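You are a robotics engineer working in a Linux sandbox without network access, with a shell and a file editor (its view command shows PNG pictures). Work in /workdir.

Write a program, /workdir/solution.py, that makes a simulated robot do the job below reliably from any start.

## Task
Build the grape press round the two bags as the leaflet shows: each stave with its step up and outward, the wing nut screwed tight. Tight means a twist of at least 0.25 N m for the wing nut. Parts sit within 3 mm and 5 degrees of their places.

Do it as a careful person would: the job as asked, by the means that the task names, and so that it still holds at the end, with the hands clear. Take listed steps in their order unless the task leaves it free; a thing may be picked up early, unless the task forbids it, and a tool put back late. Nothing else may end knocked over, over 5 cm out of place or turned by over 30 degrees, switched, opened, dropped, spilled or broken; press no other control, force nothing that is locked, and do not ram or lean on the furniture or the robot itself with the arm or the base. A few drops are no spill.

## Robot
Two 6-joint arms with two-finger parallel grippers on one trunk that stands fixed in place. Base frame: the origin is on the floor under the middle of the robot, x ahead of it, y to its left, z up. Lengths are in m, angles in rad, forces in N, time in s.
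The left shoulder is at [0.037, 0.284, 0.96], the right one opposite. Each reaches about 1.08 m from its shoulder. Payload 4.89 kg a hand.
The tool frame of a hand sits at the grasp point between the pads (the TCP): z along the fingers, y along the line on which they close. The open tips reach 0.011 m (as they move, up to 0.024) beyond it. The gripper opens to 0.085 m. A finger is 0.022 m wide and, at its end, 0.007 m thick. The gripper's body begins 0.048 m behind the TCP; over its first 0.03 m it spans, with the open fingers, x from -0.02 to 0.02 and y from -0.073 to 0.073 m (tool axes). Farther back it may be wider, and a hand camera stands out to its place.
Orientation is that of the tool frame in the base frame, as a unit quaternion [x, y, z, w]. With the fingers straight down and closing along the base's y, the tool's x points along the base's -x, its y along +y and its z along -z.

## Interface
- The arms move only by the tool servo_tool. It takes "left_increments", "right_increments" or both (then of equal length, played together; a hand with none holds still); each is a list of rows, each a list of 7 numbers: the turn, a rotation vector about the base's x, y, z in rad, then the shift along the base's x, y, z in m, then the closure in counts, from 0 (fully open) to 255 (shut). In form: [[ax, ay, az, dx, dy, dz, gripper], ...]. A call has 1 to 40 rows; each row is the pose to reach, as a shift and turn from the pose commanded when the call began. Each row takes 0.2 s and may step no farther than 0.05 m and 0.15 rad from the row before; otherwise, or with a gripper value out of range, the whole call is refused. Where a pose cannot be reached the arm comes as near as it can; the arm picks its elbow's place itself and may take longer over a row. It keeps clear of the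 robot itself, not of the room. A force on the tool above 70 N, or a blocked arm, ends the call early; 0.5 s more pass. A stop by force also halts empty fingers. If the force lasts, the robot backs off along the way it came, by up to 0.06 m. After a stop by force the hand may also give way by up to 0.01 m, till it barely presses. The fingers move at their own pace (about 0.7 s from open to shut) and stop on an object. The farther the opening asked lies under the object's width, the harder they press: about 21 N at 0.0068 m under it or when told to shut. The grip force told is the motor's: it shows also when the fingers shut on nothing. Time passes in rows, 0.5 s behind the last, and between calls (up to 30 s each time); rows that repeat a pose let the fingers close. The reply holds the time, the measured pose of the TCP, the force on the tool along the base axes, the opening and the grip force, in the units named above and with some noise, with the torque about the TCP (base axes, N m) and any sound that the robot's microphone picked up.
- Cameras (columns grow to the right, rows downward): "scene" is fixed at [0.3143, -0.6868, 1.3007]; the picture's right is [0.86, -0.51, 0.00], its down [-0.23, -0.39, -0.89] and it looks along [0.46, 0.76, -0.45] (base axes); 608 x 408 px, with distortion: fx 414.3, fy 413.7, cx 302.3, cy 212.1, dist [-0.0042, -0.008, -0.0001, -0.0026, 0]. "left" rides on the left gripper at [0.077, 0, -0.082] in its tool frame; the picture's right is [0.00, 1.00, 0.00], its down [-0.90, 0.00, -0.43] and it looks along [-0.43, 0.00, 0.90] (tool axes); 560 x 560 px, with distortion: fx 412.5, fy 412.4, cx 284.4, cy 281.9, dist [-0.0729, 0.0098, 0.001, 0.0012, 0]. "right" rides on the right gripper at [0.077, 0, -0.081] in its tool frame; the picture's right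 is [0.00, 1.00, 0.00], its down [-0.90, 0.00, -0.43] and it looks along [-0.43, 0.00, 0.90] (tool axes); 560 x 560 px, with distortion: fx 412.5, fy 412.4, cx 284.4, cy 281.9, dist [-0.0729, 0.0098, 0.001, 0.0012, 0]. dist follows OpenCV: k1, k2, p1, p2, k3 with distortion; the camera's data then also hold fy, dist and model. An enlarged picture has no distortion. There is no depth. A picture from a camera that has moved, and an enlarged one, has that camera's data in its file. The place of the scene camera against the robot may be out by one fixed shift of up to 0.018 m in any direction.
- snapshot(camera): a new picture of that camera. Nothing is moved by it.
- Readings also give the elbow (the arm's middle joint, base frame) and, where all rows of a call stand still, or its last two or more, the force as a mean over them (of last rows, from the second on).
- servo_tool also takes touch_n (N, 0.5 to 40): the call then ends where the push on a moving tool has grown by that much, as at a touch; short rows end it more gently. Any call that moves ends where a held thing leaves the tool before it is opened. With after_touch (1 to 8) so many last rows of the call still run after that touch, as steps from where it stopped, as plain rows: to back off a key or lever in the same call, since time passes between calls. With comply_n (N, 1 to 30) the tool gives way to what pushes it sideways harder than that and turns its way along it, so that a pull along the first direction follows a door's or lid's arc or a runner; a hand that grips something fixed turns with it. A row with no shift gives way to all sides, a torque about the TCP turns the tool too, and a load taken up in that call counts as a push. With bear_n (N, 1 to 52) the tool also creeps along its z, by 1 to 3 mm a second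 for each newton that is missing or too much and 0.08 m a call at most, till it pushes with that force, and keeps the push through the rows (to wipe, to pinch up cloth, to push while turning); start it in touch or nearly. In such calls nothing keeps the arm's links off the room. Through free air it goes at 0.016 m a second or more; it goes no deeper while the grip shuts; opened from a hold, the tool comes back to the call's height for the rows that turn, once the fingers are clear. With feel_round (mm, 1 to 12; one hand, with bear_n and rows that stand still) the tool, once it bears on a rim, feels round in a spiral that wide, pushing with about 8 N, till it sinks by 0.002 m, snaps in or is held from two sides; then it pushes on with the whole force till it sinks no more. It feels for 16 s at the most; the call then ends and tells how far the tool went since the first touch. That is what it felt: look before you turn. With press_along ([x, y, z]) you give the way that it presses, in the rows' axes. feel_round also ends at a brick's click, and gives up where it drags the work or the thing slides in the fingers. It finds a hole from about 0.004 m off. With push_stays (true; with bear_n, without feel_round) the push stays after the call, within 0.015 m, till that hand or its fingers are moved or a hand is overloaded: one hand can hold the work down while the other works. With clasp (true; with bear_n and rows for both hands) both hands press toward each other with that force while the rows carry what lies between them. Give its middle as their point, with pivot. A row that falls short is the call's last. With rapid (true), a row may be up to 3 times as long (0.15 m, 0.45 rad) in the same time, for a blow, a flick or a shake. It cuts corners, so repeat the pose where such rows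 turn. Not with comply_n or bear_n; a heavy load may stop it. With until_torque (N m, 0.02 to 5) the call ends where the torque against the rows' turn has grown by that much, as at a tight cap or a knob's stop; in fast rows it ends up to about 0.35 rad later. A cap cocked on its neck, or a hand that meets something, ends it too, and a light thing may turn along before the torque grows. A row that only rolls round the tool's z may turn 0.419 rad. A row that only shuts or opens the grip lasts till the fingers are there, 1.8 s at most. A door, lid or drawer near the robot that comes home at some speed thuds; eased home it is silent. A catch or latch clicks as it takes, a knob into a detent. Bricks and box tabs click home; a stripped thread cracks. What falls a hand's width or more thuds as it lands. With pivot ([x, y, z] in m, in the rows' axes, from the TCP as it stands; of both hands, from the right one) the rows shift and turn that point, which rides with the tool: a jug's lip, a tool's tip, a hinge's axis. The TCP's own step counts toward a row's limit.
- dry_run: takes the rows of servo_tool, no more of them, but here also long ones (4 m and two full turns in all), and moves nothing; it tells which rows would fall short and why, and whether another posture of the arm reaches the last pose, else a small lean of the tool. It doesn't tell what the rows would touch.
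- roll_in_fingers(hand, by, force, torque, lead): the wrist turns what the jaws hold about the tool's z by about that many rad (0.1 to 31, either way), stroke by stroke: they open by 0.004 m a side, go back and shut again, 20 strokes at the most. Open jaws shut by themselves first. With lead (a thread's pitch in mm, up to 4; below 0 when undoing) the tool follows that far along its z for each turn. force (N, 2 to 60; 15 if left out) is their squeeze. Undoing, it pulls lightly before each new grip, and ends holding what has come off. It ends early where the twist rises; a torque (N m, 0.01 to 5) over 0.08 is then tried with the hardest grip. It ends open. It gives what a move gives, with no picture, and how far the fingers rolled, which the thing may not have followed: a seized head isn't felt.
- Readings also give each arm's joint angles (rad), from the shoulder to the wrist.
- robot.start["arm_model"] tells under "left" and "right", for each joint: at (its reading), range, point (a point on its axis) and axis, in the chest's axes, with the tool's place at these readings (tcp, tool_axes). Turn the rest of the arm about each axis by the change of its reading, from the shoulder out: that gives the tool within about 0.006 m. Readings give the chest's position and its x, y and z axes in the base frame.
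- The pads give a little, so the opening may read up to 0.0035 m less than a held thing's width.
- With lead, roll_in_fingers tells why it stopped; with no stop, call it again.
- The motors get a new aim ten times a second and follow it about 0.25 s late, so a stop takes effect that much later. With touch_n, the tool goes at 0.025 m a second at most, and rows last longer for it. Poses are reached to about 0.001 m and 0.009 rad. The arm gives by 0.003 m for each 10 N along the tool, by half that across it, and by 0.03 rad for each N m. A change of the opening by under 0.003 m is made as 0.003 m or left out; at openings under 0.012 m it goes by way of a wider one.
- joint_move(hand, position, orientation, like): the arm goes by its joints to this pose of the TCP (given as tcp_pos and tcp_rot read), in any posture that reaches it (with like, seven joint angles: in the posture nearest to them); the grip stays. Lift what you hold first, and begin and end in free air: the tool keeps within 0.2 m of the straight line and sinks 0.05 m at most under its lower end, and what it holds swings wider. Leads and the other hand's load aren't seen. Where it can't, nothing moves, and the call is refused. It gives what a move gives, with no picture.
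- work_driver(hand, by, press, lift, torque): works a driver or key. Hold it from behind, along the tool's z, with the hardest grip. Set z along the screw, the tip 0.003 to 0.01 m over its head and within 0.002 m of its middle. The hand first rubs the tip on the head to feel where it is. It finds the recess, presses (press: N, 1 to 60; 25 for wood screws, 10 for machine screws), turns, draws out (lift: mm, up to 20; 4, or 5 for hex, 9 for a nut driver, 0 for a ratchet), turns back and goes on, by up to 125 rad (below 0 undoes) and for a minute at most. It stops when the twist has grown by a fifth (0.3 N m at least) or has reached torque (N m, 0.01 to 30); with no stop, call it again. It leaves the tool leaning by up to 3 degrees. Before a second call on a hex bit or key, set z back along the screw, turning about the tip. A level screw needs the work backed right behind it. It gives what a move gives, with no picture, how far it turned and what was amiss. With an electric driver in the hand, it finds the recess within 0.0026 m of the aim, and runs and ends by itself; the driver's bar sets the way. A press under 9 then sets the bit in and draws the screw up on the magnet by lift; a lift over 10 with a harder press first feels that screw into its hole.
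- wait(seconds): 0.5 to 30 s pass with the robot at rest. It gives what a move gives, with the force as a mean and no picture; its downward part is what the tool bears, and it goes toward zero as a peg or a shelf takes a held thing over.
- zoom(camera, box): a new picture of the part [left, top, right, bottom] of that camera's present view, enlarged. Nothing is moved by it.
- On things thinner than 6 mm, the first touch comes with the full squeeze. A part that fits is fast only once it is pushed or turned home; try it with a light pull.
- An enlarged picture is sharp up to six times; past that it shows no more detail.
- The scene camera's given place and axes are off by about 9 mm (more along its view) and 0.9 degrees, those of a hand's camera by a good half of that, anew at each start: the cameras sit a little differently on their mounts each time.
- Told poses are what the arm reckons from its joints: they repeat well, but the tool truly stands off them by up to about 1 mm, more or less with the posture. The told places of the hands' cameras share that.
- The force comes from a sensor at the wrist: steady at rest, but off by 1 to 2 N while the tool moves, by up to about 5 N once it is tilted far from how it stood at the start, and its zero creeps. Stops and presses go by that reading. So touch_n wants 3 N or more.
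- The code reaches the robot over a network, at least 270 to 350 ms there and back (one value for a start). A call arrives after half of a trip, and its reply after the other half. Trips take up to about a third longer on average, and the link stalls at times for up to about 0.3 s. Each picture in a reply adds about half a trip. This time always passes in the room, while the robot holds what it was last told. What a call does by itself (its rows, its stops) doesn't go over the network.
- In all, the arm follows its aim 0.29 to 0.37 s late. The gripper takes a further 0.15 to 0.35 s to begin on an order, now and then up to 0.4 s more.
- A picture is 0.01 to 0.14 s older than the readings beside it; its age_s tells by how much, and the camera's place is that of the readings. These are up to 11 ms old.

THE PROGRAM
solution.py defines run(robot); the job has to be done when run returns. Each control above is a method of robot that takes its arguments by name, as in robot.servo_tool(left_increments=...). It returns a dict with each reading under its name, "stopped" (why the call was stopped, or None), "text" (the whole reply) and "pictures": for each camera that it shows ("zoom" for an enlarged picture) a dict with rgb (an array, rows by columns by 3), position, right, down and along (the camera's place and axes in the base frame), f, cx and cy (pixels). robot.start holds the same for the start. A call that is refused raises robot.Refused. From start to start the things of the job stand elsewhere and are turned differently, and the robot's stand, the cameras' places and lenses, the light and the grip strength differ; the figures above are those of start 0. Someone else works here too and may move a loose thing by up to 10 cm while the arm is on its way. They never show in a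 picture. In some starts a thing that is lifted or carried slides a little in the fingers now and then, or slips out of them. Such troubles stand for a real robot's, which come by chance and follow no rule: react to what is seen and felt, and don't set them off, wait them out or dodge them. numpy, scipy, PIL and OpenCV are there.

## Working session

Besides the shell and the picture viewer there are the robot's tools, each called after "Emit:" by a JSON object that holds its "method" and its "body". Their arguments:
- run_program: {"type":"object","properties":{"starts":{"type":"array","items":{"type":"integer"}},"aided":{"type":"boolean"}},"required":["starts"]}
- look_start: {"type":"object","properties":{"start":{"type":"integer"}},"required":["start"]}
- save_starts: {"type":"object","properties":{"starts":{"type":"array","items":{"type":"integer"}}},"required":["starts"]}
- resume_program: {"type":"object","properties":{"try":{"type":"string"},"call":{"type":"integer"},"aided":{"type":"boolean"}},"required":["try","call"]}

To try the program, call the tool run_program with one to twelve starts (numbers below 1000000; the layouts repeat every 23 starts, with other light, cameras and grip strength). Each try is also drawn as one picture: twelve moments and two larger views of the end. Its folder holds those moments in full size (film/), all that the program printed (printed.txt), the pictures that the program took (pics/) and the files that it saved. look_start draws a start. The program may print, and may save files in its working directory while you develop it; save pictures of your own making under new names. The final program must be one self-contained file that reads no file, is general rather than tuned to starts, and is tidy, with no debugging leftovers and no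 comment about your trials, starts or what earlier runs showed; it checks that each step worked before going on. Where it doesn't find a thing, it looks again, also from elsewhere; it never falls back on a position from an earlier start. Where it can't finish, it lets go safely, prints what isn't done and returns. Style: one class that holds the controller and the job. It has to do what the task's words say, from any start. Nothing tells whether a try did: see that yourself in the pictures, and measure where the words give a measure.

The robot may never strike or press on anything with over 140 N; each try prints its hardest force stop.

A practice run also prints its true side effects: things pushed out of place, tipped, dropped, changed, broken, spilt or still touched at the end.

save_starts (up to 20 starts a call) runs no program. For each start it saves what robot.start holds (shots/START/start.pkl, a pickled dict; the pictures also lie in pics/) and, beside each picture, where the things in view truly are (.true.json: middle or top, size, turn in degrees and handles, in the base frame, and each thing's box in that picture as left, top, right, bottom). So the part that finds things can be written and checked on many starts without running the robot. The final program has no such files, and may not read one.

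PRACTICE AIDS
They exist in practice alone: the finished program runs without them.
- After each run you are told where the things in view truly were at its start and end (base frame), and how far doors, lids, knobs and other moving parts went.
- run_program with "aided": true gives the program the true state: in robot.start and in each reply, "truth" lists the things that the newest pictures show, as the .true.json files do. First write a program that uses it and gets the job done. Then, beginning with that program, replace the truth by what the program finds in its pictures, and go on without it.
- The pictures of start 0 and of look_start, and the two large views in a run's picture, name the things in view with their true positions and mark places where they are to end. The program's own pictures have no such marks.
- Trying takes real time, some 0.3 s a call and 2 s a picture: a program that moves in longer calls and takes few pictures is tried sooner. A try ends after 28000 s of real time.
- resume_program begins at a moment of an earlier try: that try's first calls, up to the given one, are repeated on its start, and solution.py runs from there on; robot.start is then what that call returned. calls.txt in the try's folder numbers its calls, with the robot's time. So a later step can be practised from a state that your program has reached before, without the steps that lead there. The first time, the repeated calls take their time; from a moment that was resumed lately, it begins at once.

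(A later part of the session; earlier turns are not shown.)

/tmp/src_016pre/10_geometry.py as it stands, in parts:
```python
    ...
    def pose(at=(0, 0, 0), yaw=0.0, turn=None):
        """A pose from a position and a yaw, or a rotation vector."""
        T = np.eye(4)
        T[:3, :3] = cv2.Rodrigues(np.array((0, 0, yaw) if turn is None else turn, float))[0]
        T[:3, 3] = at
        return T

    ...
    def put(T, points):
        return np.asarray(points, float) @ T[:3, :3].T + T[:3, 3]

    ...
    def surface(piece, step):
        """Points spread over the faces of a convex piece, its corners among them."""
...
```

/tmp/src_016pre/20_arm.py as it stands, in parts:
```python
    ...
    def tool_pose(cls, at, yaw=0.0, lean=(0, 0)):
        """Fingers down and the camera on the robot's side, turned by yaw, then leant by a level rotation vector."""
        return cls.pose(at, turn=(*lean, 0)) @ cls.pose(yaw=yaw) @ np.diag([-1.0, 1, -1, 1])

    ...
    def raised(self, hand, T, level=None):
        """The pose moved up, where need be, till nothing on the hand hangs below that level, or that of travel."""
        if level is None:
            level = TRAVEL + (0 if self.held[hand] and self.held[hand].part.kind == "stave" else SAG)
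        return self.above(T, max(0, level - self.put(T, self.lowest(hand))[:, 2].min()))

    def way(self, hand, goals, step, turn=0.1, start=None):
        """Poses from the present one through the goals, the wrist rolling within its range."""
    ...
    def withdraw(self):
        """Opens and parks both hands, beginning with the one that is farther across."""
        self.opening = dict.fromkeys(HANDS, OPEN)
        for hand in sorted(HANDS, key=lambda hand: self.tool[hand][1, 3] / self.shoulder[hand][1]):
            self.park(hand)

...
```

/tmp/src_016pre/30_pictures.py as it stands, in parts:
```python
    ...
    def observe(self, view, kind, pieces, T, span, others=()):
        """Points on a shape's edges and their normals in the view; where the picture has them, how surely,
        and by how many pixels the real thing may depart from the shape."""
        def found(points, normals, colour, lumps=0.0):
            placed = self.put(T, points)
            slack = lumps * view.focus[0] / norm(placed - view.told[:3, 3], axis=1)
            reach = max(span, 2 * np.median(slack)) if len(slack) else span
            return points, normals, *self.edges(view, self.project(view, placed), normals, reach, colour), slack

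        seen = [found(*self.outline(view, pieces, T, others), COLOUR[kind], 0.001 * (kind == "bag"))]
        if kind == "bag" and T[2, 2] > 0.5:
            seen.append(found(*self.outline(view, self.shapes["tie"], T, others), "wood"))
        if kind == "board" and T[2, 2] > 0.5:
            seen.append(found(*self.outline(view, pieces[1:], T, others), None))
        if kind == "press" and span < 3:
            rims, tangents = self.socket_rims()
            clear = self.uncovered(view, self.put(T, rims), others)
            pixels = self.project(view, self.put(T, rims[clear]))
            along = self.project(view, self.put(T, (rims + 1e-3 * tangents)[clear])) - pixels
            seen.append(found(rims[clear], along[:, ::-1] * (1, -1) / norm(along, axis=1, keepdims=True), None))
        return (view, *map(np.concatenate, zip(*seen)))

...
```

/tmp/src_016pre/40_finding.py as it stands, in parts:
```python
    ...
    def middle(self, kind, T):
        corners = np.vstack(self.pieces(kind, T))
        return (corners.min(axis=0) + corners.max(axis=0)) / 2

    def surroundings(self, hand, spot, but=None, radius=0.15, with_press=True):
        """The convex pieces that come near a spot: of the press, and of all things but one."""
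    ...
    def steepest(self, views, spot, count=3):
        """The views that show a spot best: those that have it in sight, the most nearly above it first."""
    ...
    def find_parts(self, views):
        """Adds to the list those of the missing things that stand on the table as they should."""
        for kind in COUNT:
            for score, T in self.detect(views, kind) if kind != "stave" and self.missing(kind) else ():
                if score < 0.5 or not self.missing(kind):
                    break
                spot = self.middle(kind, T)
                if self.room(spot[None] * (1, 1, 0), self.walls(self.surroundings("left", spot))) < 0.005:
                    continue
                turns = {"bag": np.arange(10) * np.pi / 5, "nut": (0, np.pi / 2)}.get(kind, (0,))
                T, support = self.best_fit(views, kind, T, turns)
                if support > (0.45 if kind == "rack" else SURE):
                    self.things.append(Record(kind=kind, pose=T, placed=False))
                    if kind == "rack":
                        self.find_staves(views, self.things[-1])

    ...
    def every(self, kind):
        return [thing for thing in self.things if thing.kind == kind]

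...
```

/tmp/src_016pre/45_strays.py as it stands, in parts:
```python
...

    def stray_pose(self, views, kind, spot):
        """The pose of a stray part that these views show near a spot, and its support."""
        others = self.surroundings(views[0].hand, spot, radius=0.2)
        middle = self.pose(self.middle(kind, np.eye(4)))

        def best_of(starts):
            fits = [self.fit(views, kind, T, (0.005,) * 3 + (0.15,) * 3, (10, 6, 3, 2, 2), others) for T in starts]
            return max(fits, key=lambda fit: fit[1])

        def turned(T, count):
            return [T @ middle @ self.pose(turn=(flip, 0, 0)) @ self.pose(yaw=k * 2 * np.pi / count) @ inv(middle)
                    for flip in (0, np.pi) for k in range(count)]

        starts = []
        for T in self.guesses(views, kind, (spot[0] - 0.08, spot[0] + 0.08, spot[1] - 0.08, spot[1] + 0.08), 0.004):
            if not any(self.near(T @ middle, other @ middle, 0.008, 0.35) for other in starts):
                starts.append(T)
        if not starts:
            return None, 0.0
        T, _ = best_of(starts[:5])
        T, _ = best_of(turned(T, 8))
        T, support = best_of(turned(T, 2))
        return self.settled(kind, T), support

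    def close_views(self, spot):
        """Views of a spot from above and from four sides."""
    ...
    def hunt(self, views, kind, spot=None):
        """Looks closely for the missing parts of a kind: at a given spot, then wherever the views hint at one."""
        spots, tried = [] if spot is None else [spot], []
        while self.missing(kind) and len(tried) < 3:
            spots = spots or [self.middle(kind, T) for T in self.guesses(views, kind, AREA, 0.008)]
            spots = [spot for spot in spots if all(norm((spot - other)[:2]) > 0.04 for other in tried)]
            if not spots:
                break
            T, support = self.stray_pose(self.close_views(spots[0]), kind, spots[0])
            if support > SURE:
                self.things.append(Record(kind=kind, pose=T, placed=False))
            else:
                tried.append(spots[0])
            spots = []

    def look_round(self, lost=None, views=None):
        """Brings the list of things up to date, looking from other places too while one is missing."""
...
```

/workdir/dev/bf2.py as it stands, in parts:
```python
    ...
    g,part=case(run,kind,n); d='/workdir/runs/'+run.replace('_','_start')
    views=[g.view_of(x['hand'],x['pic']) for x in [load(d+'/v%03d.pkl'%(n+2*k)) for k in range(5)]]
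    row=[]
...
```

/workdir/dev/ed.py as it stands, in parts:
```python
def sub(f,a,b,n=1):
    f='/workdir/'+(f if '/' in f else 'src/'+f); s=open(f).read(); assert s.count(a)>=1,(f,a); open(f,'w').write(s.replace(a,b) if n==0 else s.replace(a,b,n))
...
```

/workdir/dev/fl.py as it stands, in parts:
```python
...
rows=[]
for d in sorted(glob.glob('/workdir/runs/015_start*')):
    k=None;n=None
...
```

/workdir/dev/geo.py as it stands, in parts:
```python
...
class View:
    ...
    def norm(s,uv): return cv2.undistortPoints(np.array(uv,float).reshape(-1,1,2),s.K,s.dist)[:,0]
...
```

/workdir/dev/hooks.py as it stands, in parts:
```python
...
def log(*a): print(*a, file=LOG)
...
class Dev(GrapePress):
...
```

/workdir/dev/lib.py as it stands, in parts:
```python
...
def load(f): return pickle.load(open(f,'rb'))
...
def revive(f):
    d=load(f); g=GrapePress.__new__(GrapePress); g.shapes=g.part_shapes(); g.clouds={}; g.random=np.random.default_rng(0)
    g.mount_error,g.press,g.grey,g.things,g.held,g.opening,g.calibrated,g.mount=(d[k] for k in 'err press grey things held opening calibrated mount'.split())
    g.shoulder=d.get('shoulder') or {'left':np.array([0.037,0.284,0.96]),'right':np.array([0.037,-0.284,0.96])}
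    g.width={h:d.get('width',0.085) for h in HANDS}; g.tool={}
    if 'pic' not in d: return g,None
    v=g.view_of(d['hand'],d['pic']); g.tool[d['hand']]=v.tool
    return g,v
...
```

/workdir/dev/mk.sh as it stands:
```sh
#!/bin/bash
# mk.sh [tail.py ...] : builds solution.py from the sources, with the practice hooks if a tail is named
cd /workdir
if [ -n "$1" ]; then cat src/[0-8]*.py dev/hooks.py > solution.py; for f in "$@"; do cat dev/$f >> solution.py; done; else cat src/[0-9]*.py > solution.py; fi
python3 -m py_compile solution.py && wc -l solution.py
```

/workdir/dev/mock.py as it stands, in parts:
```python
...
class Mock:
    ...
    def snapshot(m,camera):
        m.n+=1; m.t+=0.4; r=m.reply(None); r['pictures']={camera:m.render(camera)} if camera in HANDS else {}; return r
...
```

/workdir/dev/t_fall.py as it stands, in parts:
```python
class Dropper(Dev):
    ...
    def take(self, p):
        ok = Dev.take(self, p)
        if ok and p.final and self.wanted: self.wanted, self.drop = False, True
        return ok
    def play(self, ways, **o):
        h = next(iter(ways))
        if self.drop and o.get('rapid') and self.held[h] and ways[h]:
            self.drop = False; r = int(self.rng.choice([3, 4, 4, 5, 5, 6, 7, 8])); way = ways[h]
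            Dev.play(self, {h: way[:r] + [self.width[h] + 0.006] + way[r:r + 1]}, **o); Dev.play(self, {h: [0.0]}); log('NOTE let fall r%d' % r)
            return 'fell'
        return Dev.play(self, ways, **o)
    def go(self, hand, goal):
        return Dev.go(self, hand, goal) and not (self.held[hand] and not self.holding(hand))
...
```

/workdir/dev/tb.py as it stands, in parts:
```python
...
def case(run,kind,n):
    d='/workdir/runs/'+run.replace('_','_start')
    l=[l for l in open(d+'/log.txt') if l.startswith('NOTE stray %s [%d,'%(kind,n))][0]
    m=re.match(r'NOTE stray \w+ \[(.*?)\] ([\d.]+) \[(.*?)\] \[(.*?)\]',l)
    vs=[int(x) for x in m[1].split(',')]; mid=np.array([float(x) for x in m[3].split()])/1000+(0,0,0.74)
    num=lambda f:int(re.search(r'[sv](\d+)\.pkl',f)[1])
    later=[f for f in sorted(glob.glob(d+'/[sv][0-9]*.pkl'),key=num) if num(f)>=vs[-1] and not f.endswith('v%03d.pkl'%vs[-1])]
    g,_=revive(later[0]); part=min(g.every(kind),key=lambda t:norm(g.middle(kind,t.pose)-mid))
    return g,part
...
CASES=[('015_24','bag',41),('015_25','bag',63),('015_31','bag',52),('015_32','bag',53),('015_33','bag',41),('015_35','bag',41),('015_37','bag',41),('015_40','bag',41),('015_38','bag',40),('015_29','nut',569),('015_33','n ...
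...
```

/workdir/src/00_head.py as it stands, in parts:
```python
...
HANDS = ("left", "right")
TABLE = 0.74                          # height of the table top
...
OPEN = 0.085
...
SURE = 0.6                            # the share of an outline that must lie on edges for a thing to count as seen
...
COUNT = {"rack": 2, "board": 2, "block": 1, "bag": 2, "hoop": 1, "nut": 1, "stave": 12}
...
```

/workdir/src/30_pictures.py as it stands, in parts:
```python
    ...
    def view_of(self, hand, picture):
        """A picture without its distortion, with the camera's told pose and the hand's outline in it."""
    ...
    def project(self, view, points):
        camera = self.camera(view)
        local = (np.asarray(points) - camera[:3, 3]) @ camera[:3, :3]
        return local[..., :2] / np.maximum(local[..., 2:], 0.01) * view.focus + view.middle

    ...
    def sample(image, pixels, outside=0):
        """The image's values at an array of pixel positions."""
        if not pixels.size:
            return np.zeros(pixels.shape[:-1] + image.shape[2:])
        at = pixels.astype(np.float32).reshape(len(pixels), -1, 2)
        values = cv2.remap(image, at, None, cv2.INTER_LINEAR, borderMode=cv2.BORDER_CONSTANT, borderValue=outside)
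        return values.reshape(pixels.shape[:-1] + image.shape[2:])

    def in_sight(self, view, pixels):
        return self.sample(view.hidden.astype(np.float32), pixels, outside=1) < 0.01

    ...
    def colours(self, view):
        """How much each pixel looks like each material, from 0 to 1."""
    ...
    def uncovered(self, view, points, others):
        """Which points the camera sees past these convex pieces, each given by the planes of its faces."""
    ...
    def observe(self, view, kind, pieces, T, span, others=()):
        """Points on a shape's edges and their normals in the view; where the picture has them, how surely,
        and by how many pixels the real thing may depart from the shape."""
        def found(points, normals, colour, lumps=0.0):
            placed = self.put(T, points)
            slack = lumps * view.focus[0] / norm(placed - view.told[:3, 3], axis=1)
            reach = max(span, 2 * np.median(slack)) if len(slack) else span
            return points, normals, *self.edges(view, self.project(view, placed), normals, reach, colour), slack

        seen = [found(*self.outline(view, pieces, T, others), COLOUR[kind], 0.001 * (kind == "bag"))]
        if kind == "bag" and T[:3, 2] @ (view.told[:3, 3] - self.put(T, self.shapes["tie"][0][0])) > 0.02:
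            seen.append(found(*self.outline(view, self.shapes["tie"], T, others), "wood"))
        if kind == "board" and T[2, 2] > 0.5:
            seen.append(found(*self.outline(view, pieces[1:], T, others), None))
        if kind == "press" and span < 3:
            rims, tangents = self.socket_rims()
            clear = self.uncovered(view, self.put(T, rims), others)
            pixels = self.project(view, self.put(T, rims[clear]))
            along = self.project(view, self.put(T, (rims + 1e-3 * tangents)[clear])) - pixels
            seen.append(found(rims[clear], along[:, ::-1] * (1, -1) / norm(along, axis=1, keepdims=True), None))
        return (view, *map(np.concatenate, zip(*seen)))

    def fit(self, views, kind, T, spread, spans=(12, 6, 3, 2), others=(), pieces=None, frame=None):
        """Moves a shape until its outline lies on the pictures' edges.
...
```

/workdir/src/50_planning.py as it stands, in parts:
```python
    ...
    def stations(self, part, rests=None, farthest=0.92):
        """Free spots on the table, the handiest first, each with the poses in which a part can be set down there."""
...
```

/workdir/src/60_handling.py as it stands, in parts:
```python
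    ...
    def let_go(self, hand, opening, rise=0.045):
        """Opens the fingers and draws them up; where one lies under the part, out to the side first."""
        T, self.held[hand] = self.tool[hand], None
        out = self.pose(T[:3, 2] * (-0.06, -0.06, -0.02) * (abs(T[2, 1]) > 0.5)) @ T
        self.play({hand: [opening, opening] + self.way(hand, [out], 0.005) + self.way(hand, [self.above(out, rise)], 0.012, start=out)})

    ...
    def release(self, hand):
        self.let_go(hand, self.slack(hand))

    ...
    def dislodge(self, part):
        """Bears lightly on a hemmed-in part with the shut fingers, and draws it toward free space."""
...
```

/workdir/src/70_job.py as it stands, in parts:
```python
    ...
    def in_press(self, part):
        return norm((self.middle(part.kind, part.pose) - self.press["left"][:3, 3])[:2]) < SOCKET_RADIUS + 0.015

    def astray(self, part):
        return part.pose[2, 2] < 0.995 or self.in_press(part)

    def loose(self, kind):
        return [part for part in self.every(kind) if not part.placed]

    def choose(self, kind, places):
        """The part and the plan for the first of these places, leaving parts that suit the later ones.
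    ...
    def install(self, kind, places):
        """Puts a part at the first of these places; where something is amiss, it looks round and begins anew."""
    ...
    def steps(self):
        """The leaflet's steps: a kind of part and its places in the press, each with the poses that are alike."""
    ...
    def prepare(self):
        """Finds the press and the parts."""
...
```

View /workdir/dev/v.png

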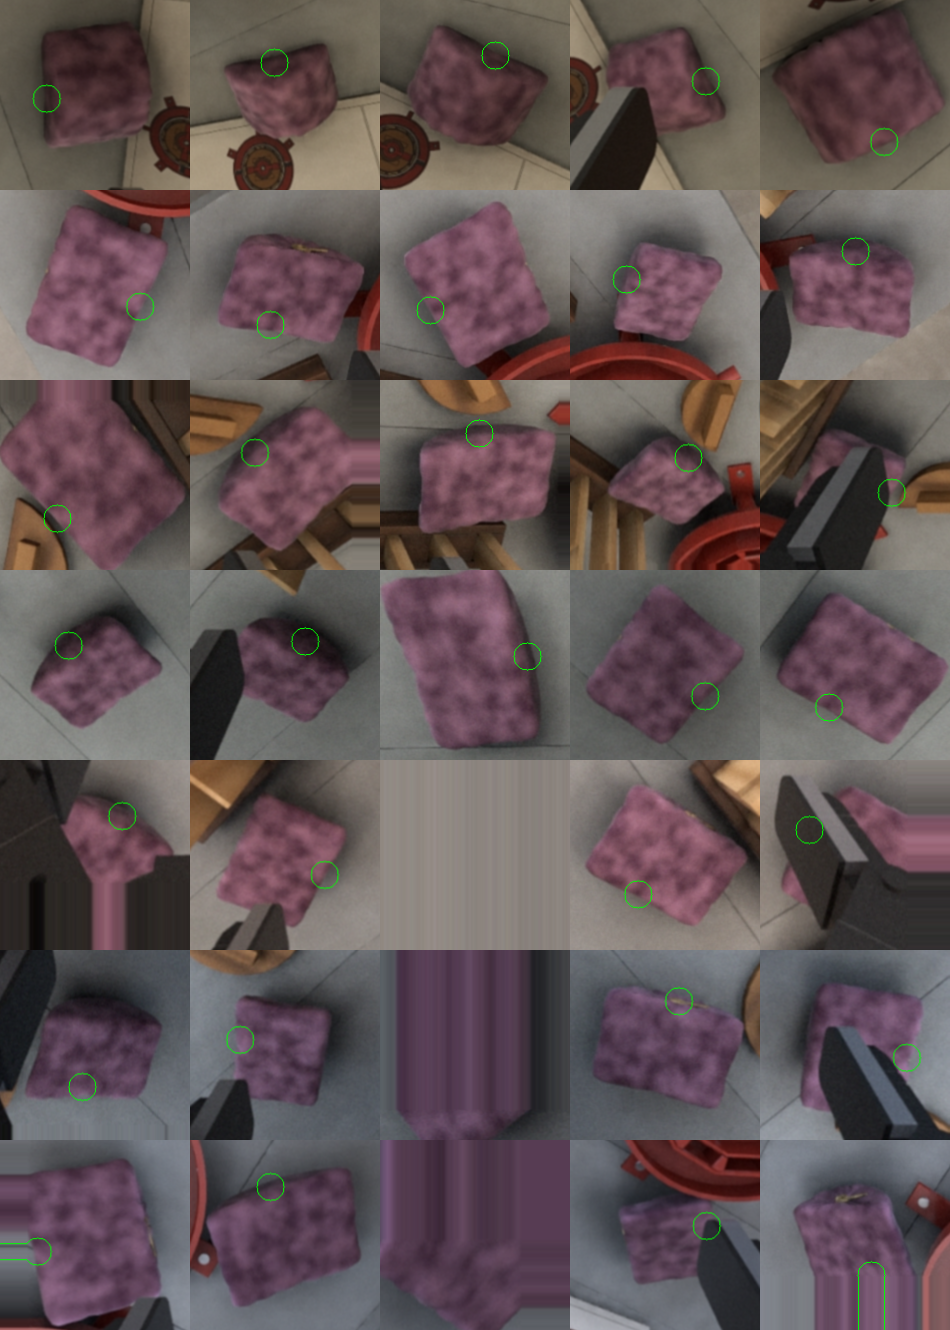

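```bash
cd /workdir/dev && cat > /tmp/e4.py <<'EOF'
from ed import *
sub('30_pictures.py','if kind == "bag" and T[:3, 2] @ (view.told[:3, 3] - self.put(T, self.shapes["tie"][0][0])) > 0.02:','if kind == "bag" and T[2, 2] > 0.5:')
f='45_strays.py'
sub(f,'''    def stray_pose(''','''    def tied(self, views, T, others=()):
        """How clearly the views show a bag's tie where this pose has it; below zero if they show none there."""
        knot, score = self.put(T, self.surface(self.shapes["tie"][0], 0.002)), 0.0
        others = [ConvexHull(piece).equations for piece in others]
        for view in views:
            sight, pixels = view.told[:3, 3] - knot[0], self.project(view, knot)
            seen = self.in_sight(view, pixels) & self.uncovered(view, knot, others)
            score += max(0, T[:3, 2] @ sight / norm(sight)) * np.mean(seen * (self.sample(self.colours(view)["wood"], pixels) - 0.1))
        return score

    def stray_pose(''')
EOF
PYTHONPATH=. python3 /tmp/e4.py; cat > bf.py <<'EOF'
from tb import *
for run,kind,n in CASES[:9]:
    g,part=case(run,kind,n); d='/workdir/runs/'+run.replace('_','_start')
    views=[g.view_of(x['hand'],x['pic']) for x in [load(d+'/v%03d.pkl'%(n+2*k)) for k in range(5)]]
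    M=g.pose((0,0,0.0335)); others=g.surroundings(views[0].hand,part.pose[:3,3],part,0.2); out=[]
    for T in (part.pose,part.pose@M@g.pose(turn=(np.pi,0,0))@inv(M)):
        T,s=g.fit(views,'bag',T,(0.005,)*3+(0.15,)*3,(10,6,3,2,2),others)
        out.append('%.2f %6.3f |'%(s,g.tied(views,T,others)))
    print(run,*out)
for d in sorted(glob.glob('/workdir/runs/015_start*')):
    g,_=revive(sorted(glob.glob(d+'/s0*.pkl'))[0]); views=[g.view_of(x['hand'],x['pic']) for x in map(load,sorted(glob.glob(d+'/v0*.pkl'))[:4])]
    print(d[-7:],[round(float(g.tied(g.steepest(views,g.middle('bag',b.pose)),b.pose)),2) for b in g.every('bag')])
EOF
OMP_NUM_THREADS=1 python3 bf.py
```

```text
015_24 0.96 -0.181 | 0.97  0.000 |
015_25 0.97 -0.072 | 0.97  0.156 |
015_31 0.96 -0.143 | 0.97  0.000 |
015_32 0.96 -0.143 | 0.95 -0.002 |
015_33 0.93 -0.037 | 0.90 -0.000 |
015_35 0.95 -0.123 | 0.94 -0.002 |
015_37 0.93  0.055 | 0.93 -0.057 |
015_40 0.96 -0.051 | 0.96  0.000 |
015_38 0.90 -0.026 | 0.88  0.195 |
start23 [0.96, 0.52]
start24 [1.17, 1.04]
start25 [0.52, 1.1]
start27 [1.16, 0.97]
start29 [0.0, 0.81]
start31 [0.92, 0.36]
start32 [1.11, 0.92]
start33 [0.53, 0.53]
start35 [0.7, 1.0]
start37 [0.58, 0.38]
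start38 [0.57, 0.99]
start40 [1.43, 0.5]
```

```bash
cd /workdir/dev && cat > /tmp/e5.py <<'EOF'
from ed import *
f='45_strays.py'
sub(f,'''        T, support = best_of(turned(T, 2))
''','''        T, support = best_of(turned(T, 2))
        if kind == "bag":
            T, support = max((best_of([end]) for end in turned(T, 1)), key=lambda fit: self.tied(views, fit[0], others))
''')
sub(f,'''            if support > SURE:
                self.things.append(Record(kind=kind, pose=T, placed=False))
            else:''','''            if support > 0.4 and norm((self.middle(kind, T) - spots[0])[:2]) > 0.04:
                T, support = self.stray_pose(self.close_views(self.middle(kind, T)), kind, self.middle(kind, T))
            if support > SURE:
                self.things.append(Record(kind=kind, pose=T, placed=False))
            else:''')
sub('40_finding.py','''                if support > (0.45 if kind == "rack" else SURE):
''','''                if support > (0.45 if kind == "rack" else SURE) and (kind != "bag" or self.tied(views, T) >= 0):
''')
EOF
PYTHONPATH=. python3 /tmp/e5.py; sed -n '/^class Dropper/,/^def run/p' t_fall.py | head -n -1 > t_tip.py; cat >> t_tip.py <<'EOF'
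    def tumble(self, part):
        p = Dev.tumble(self, part); log('NOTE tumble', part.kind, p and np.round(p.place[2, :3] * 100)); return p
    def rescue(self, part, places):
        if self.shove and not self.in_press(part):
            self.shove = False; self.dislodge(part); self.look_round(part)
            fallen = [p for p in self.loose(part.kind) if self.astray(p)]
            if not fallen: return None
            part = fallen[0]
        return Dev.rescue(self, part, places)
    shove = False
    def toss(self, kind, places):
        p = self.choose(kind, places)
        if not (p and self.take(p)): return
        st = self.stations(p.part, farthest=0.8)[0][0]; at = (self.press[p.hand] @ st)[:3, 3] + (0.03, 0, 0.13)
        a = self.rng.uniform(-1.4, 1.4); lean = self.rng.uniform(0.8, 1.0) * np.array([np.sin(a), -np.cos(a)])
        T = self.tool_pose(at, self.rng.uniform(-1.5, 1.5), lean); self.go(p.hand, self.raised(p.hand, T))
        self.play({p.hand: self.way(p.hand, [self.raised(p.hand, T, TABLE + 0.07)], 0.02)}); self.let_go(p.hand, OPEN); log('NOTE let fall toss')
        p.part.pose = self.pose(at); self.look_round(p.part)
def run(robot):
    g = Dropper(robot); g.rng = np.random.default_rng(int(robot.start['left_tcp_pos'][2] * 1e4)); g.prepare(); steps = dict(g.steps())
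    def do(kind, k):
        if not g.install(kind, steps[kind][k:]):
            log('NOTE FAILED', kind, k); print('failed', kind, k); COUNT[kind] = min(COUNT[kind], len(g.every(kind)))
        g.wanted = g.shove = False
    for k in range(2):
        g.wanted = True; g.shove = k == 1; do('bag', k)
    g.wanted = g.shove = True; do('stave', 0)
    g.toss('board', steps['board']); do('board', 0)
    g.toss('nut', steps['nut']); do('nut', 0)
    for h in filter(g.held.get, HANDS): g.release(h)
    g.withdraw(); g.robot.snapshot(camera='scene')
TRIES = 6
EOF
./mk.sh t_tip.py; cat mk2.py; cp -r ../src /tmp/src_016
```

```text
1621 solution.py
from mock import *
go(int(sys.argv[1]),sys.argv[2])
```

```bash
cd /workdir/dev && cat mock.py | head -70; OMP_NUM_THREADS=1 timeout 500 python3 mock.py 0 2>&1 | tail -5; cd ..; dev/mk.sh t_tip.py
```

```text
# A stand-in robot without physics, for finding code errors and collisions offline.
from lib import *
import lib,copy,time
G=GrapePress; P=G.pose; put=G.put
RGB={'press':(150,55,45),'nut':(150,55,45),'bag':(120,75,105),'hoop':(30,30,30),'stave':(190,145,85),'board':(170,115,60),'block':(110,75,50),'rack':(95,65,42),'hand':(25,25,25)}
class Refused(Exception): pass
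class Mock:
    Refused=Refused
    def __init__(m,s,events=None):
        g,vs=surveyed(s); g.find_parts(vs[2:6]); m.g=g; m.t=0; m.n=0; m.events=events or (lambda m,h:None); m.warned=set()
        m.press=g.press['left']; m.things=[Record(kind=t.kind,pose=t.pose) for t in g.things]
        st=load(f'/workdir/shots/{s}/start.pkl'); m.pic={h:{k:v for k,v in st['pictures'][h].items() if k!='rgb'} for h in HANDS}
        m.tool={h:P(st[h+'_tcp_pos'],turn=Rotation.from_quat(st[h+'_tcp_rot']).as_rotvec()) for h in HANDS}
        m.w={h:0.085 for h in HANDS}; m.held={h:None for h in HANDS}; m.tq={h:0 for h in HANDS}; m.rng=np.random.default_rng(s)
        m.start=dict(st); m.start.update(m.reply(None)); m.start['pictures']={h:m.render(h) for h in HANDS}; m.cloud={}
    def reply(m,stop):
        r=dict(time_s=m.t,stopped=stop,text=stop or '')
        for h in HANDS:
            r.update({h+'_tcp_pos':list(m.tool[h][:3,3]),h+'_tcp_rot':list(Rotation.from_matrix(m.tool[h][:3,:3]).as_quat()),h+'_width':m.w[h],h+'_wrist_force':[0,0,0],h+'_wrist_torque':[0,0,m.tq[h]],h+'_grip_force':0})
        return r
    def all(m,but=None):
        out=[('press',p) for p in m.g.pieces('press',m.press)]
        return out+[(t.kind,p) for t in m.things if t is not but for p in m.g.pieces(t.kind,t.pose)]
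    def render(m,h):
        C=m.tool[h]@m.g.mount[h]; pic=dict(m.pic[h]); pic.update(position=list(C[:3,3]),right=list(C[:3,0]),down=list(C[:3,1]),along=list(C[:3,2]),dist=[0]*5)
        f=np.array([pic['f'],pic.get('fy',pic['f'])]); c=np.array([pic['cx'],pic['cy']])
        u,v=np.meshgrid(np.arange(560),np.arange(560)); D=(np.dstack([(u-c[0])/f[0],(v-c[1])/f[1],np.ones((560,560))])@C[:3,:3].T).astype(np.float32)
        im=np.full((560,560,3),125,np.float32); Z=np.full((560,560),9,np.float32); eye=C[:3,3]
        items=m.all()+[('hand',put(m.tool[h],p)) for p in G.hand_shape(m.w[h])[:8]]
        R=inv(m.press); rim,tan=G.socket_rims()
        items+=[('stave',put(t.pose,p)) for t in m.things if t.kind=='bag' for p in m.g.shapes['tie']]
        for kind,p in items:
            L=(p-eye)@C[:3,:3]
            if L[:,2].min()<0.005: continue
            px=L[:,:2]/L[:,2:]*f+c; a=np.clip(px.min(0).astype(int),0,560); b=np.clip(px.max(0).astype(int)+2,0,560)
            if (b<=a).any(): continue
            E=np.unique(np.round(ConvexHull(p).equations,6),axis=0); S=np.s_[a[1]:b[1],a[0]:b[0]]
            sl=D[S]@E[:,:3].T.astype(np.float32); t=(-(E[:,3]+E[:,:3]@eye)).astype(np.float32)/np.where(sl==0,1e-9,sl)
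            en=np.where(sl<0,t,-1); k=en.argmax(-1); t0=en.max(-1); hit=(t0<np.where(sl>0,t,9).min(-1))&(t0<Z[S])&(t0>0)
            col=np.array(RGB[kind])*(0.72+0.28*E[k[hit],:3]@[0.3,0.25,0.92])[:,None]
            if kind=='press':
                q=put(R,eye+D[S][hit]*t0[hit][:,None]); an=(np.arctan2(q[:,1],q[:,0])+np.pi/12)%(np.pi/6)-np.pi/12; r=np.hypot(q[:,0],q[:,1])*np.cos(an)
                col[(r<0.0526)&(q[:,2]<0.054)]*=0.75; col[(r<0.0075)&(q[:,2]>0.1)]=170
            Z[S][hit]=t0[hit]; im[S][hit]=col
        pic['rgb']=np.clip(cv2.GaussianBlur(im,(0,0),0.8)+m.rng.normal(0,1.5,im.shape),0,255).astype(np.uint8); return pic
    def snapshot(m,camera):
        m.n+=1; m.t+=0.4; r=m.reply(None); r['pictures']={camera:m.render(camera)} if camera in HANDS else {}; return r
    def wait(m,seconds): m.n+=1; m.t+=seconds; return m.reply(None)
    def floor(m,t):
        c=m.g.middle(t.kind,t.pose); r=norm(c[:2]-m.press[:2,3])
        if r<0.07 and t.pose[2,2]>0.9: return dict(bag=FLOOR,stave=FLOOR,hoop=STEP_TOP,board=BAG_TOP,block=BATTEN_TOP,nut=getattr(t,'z',THREAD_TOP))[t.kind]
        if t.kind=='stave' and any(norm(s[:2,3]-c[:2])<0.005 for k in m.things if k.kind=='rack' for s in m.g.slots(k)): return RACK_FLOOR
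        return 0
    def gap(m,t): return np.vstack(m.g.pieces(t.kind,t.pose))[:,2].min()-TABLE-m.floor(t)
    def grip(m,h,o):
        if o>m.w[h]+1e-4:
            if m.held[h]:
                t=m.held[h][0]; d=m.gap(t); t.pose=P((0,0,-d))@t.pose
                if d>0.004: print('MOCK let go of',t.kind,'%.0f mm up'%(d*1000))
            m.held[h]=None; m.w[h]=o; m.tq[h]=0
        elif not m.held[h] and o<m.w[h]:
            z=G.tip(m.w[h]); best=None
            for t in m.things:
                if t.kind=='rack' or norm(m.g.middle(t.kind,t.pose)-m.tool[h][:3,3])>0.12: continue
                if t.kind not in m.cloud: m.cloud[t.kind]=np.vstack([G.surface(p,0.002) for p in m.g.shapes[t.kind]])
                q=put(inv(m.tool[h])@t.pose,m.cloud[t.kind]); q=q[(abs(q[:,0])<0.011)&(q[:,2]<z)&(q[:,2]>z-0.038)&(abs(q[:,1])<m.w[h]/2)]
                if len(q)>5 and (best is None or len(q)>len(best[1])): best=(t,q)
            if best and np.ptp(best[1][:,1])>o:
                t,q=best; m.w[h]=np.ptp(q[:,1])
                if not hasattr(t,'z'): t.pose=m.tool[h]@P((0,-(q[:,1].max()+q[:,1].min())/2,0))@inv(m.tool[h])@t.pose
The press is built and the wing nut is tight.
start 0 sim 720 s calls 311 real 37 s in press 19
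1621 solution.py
```

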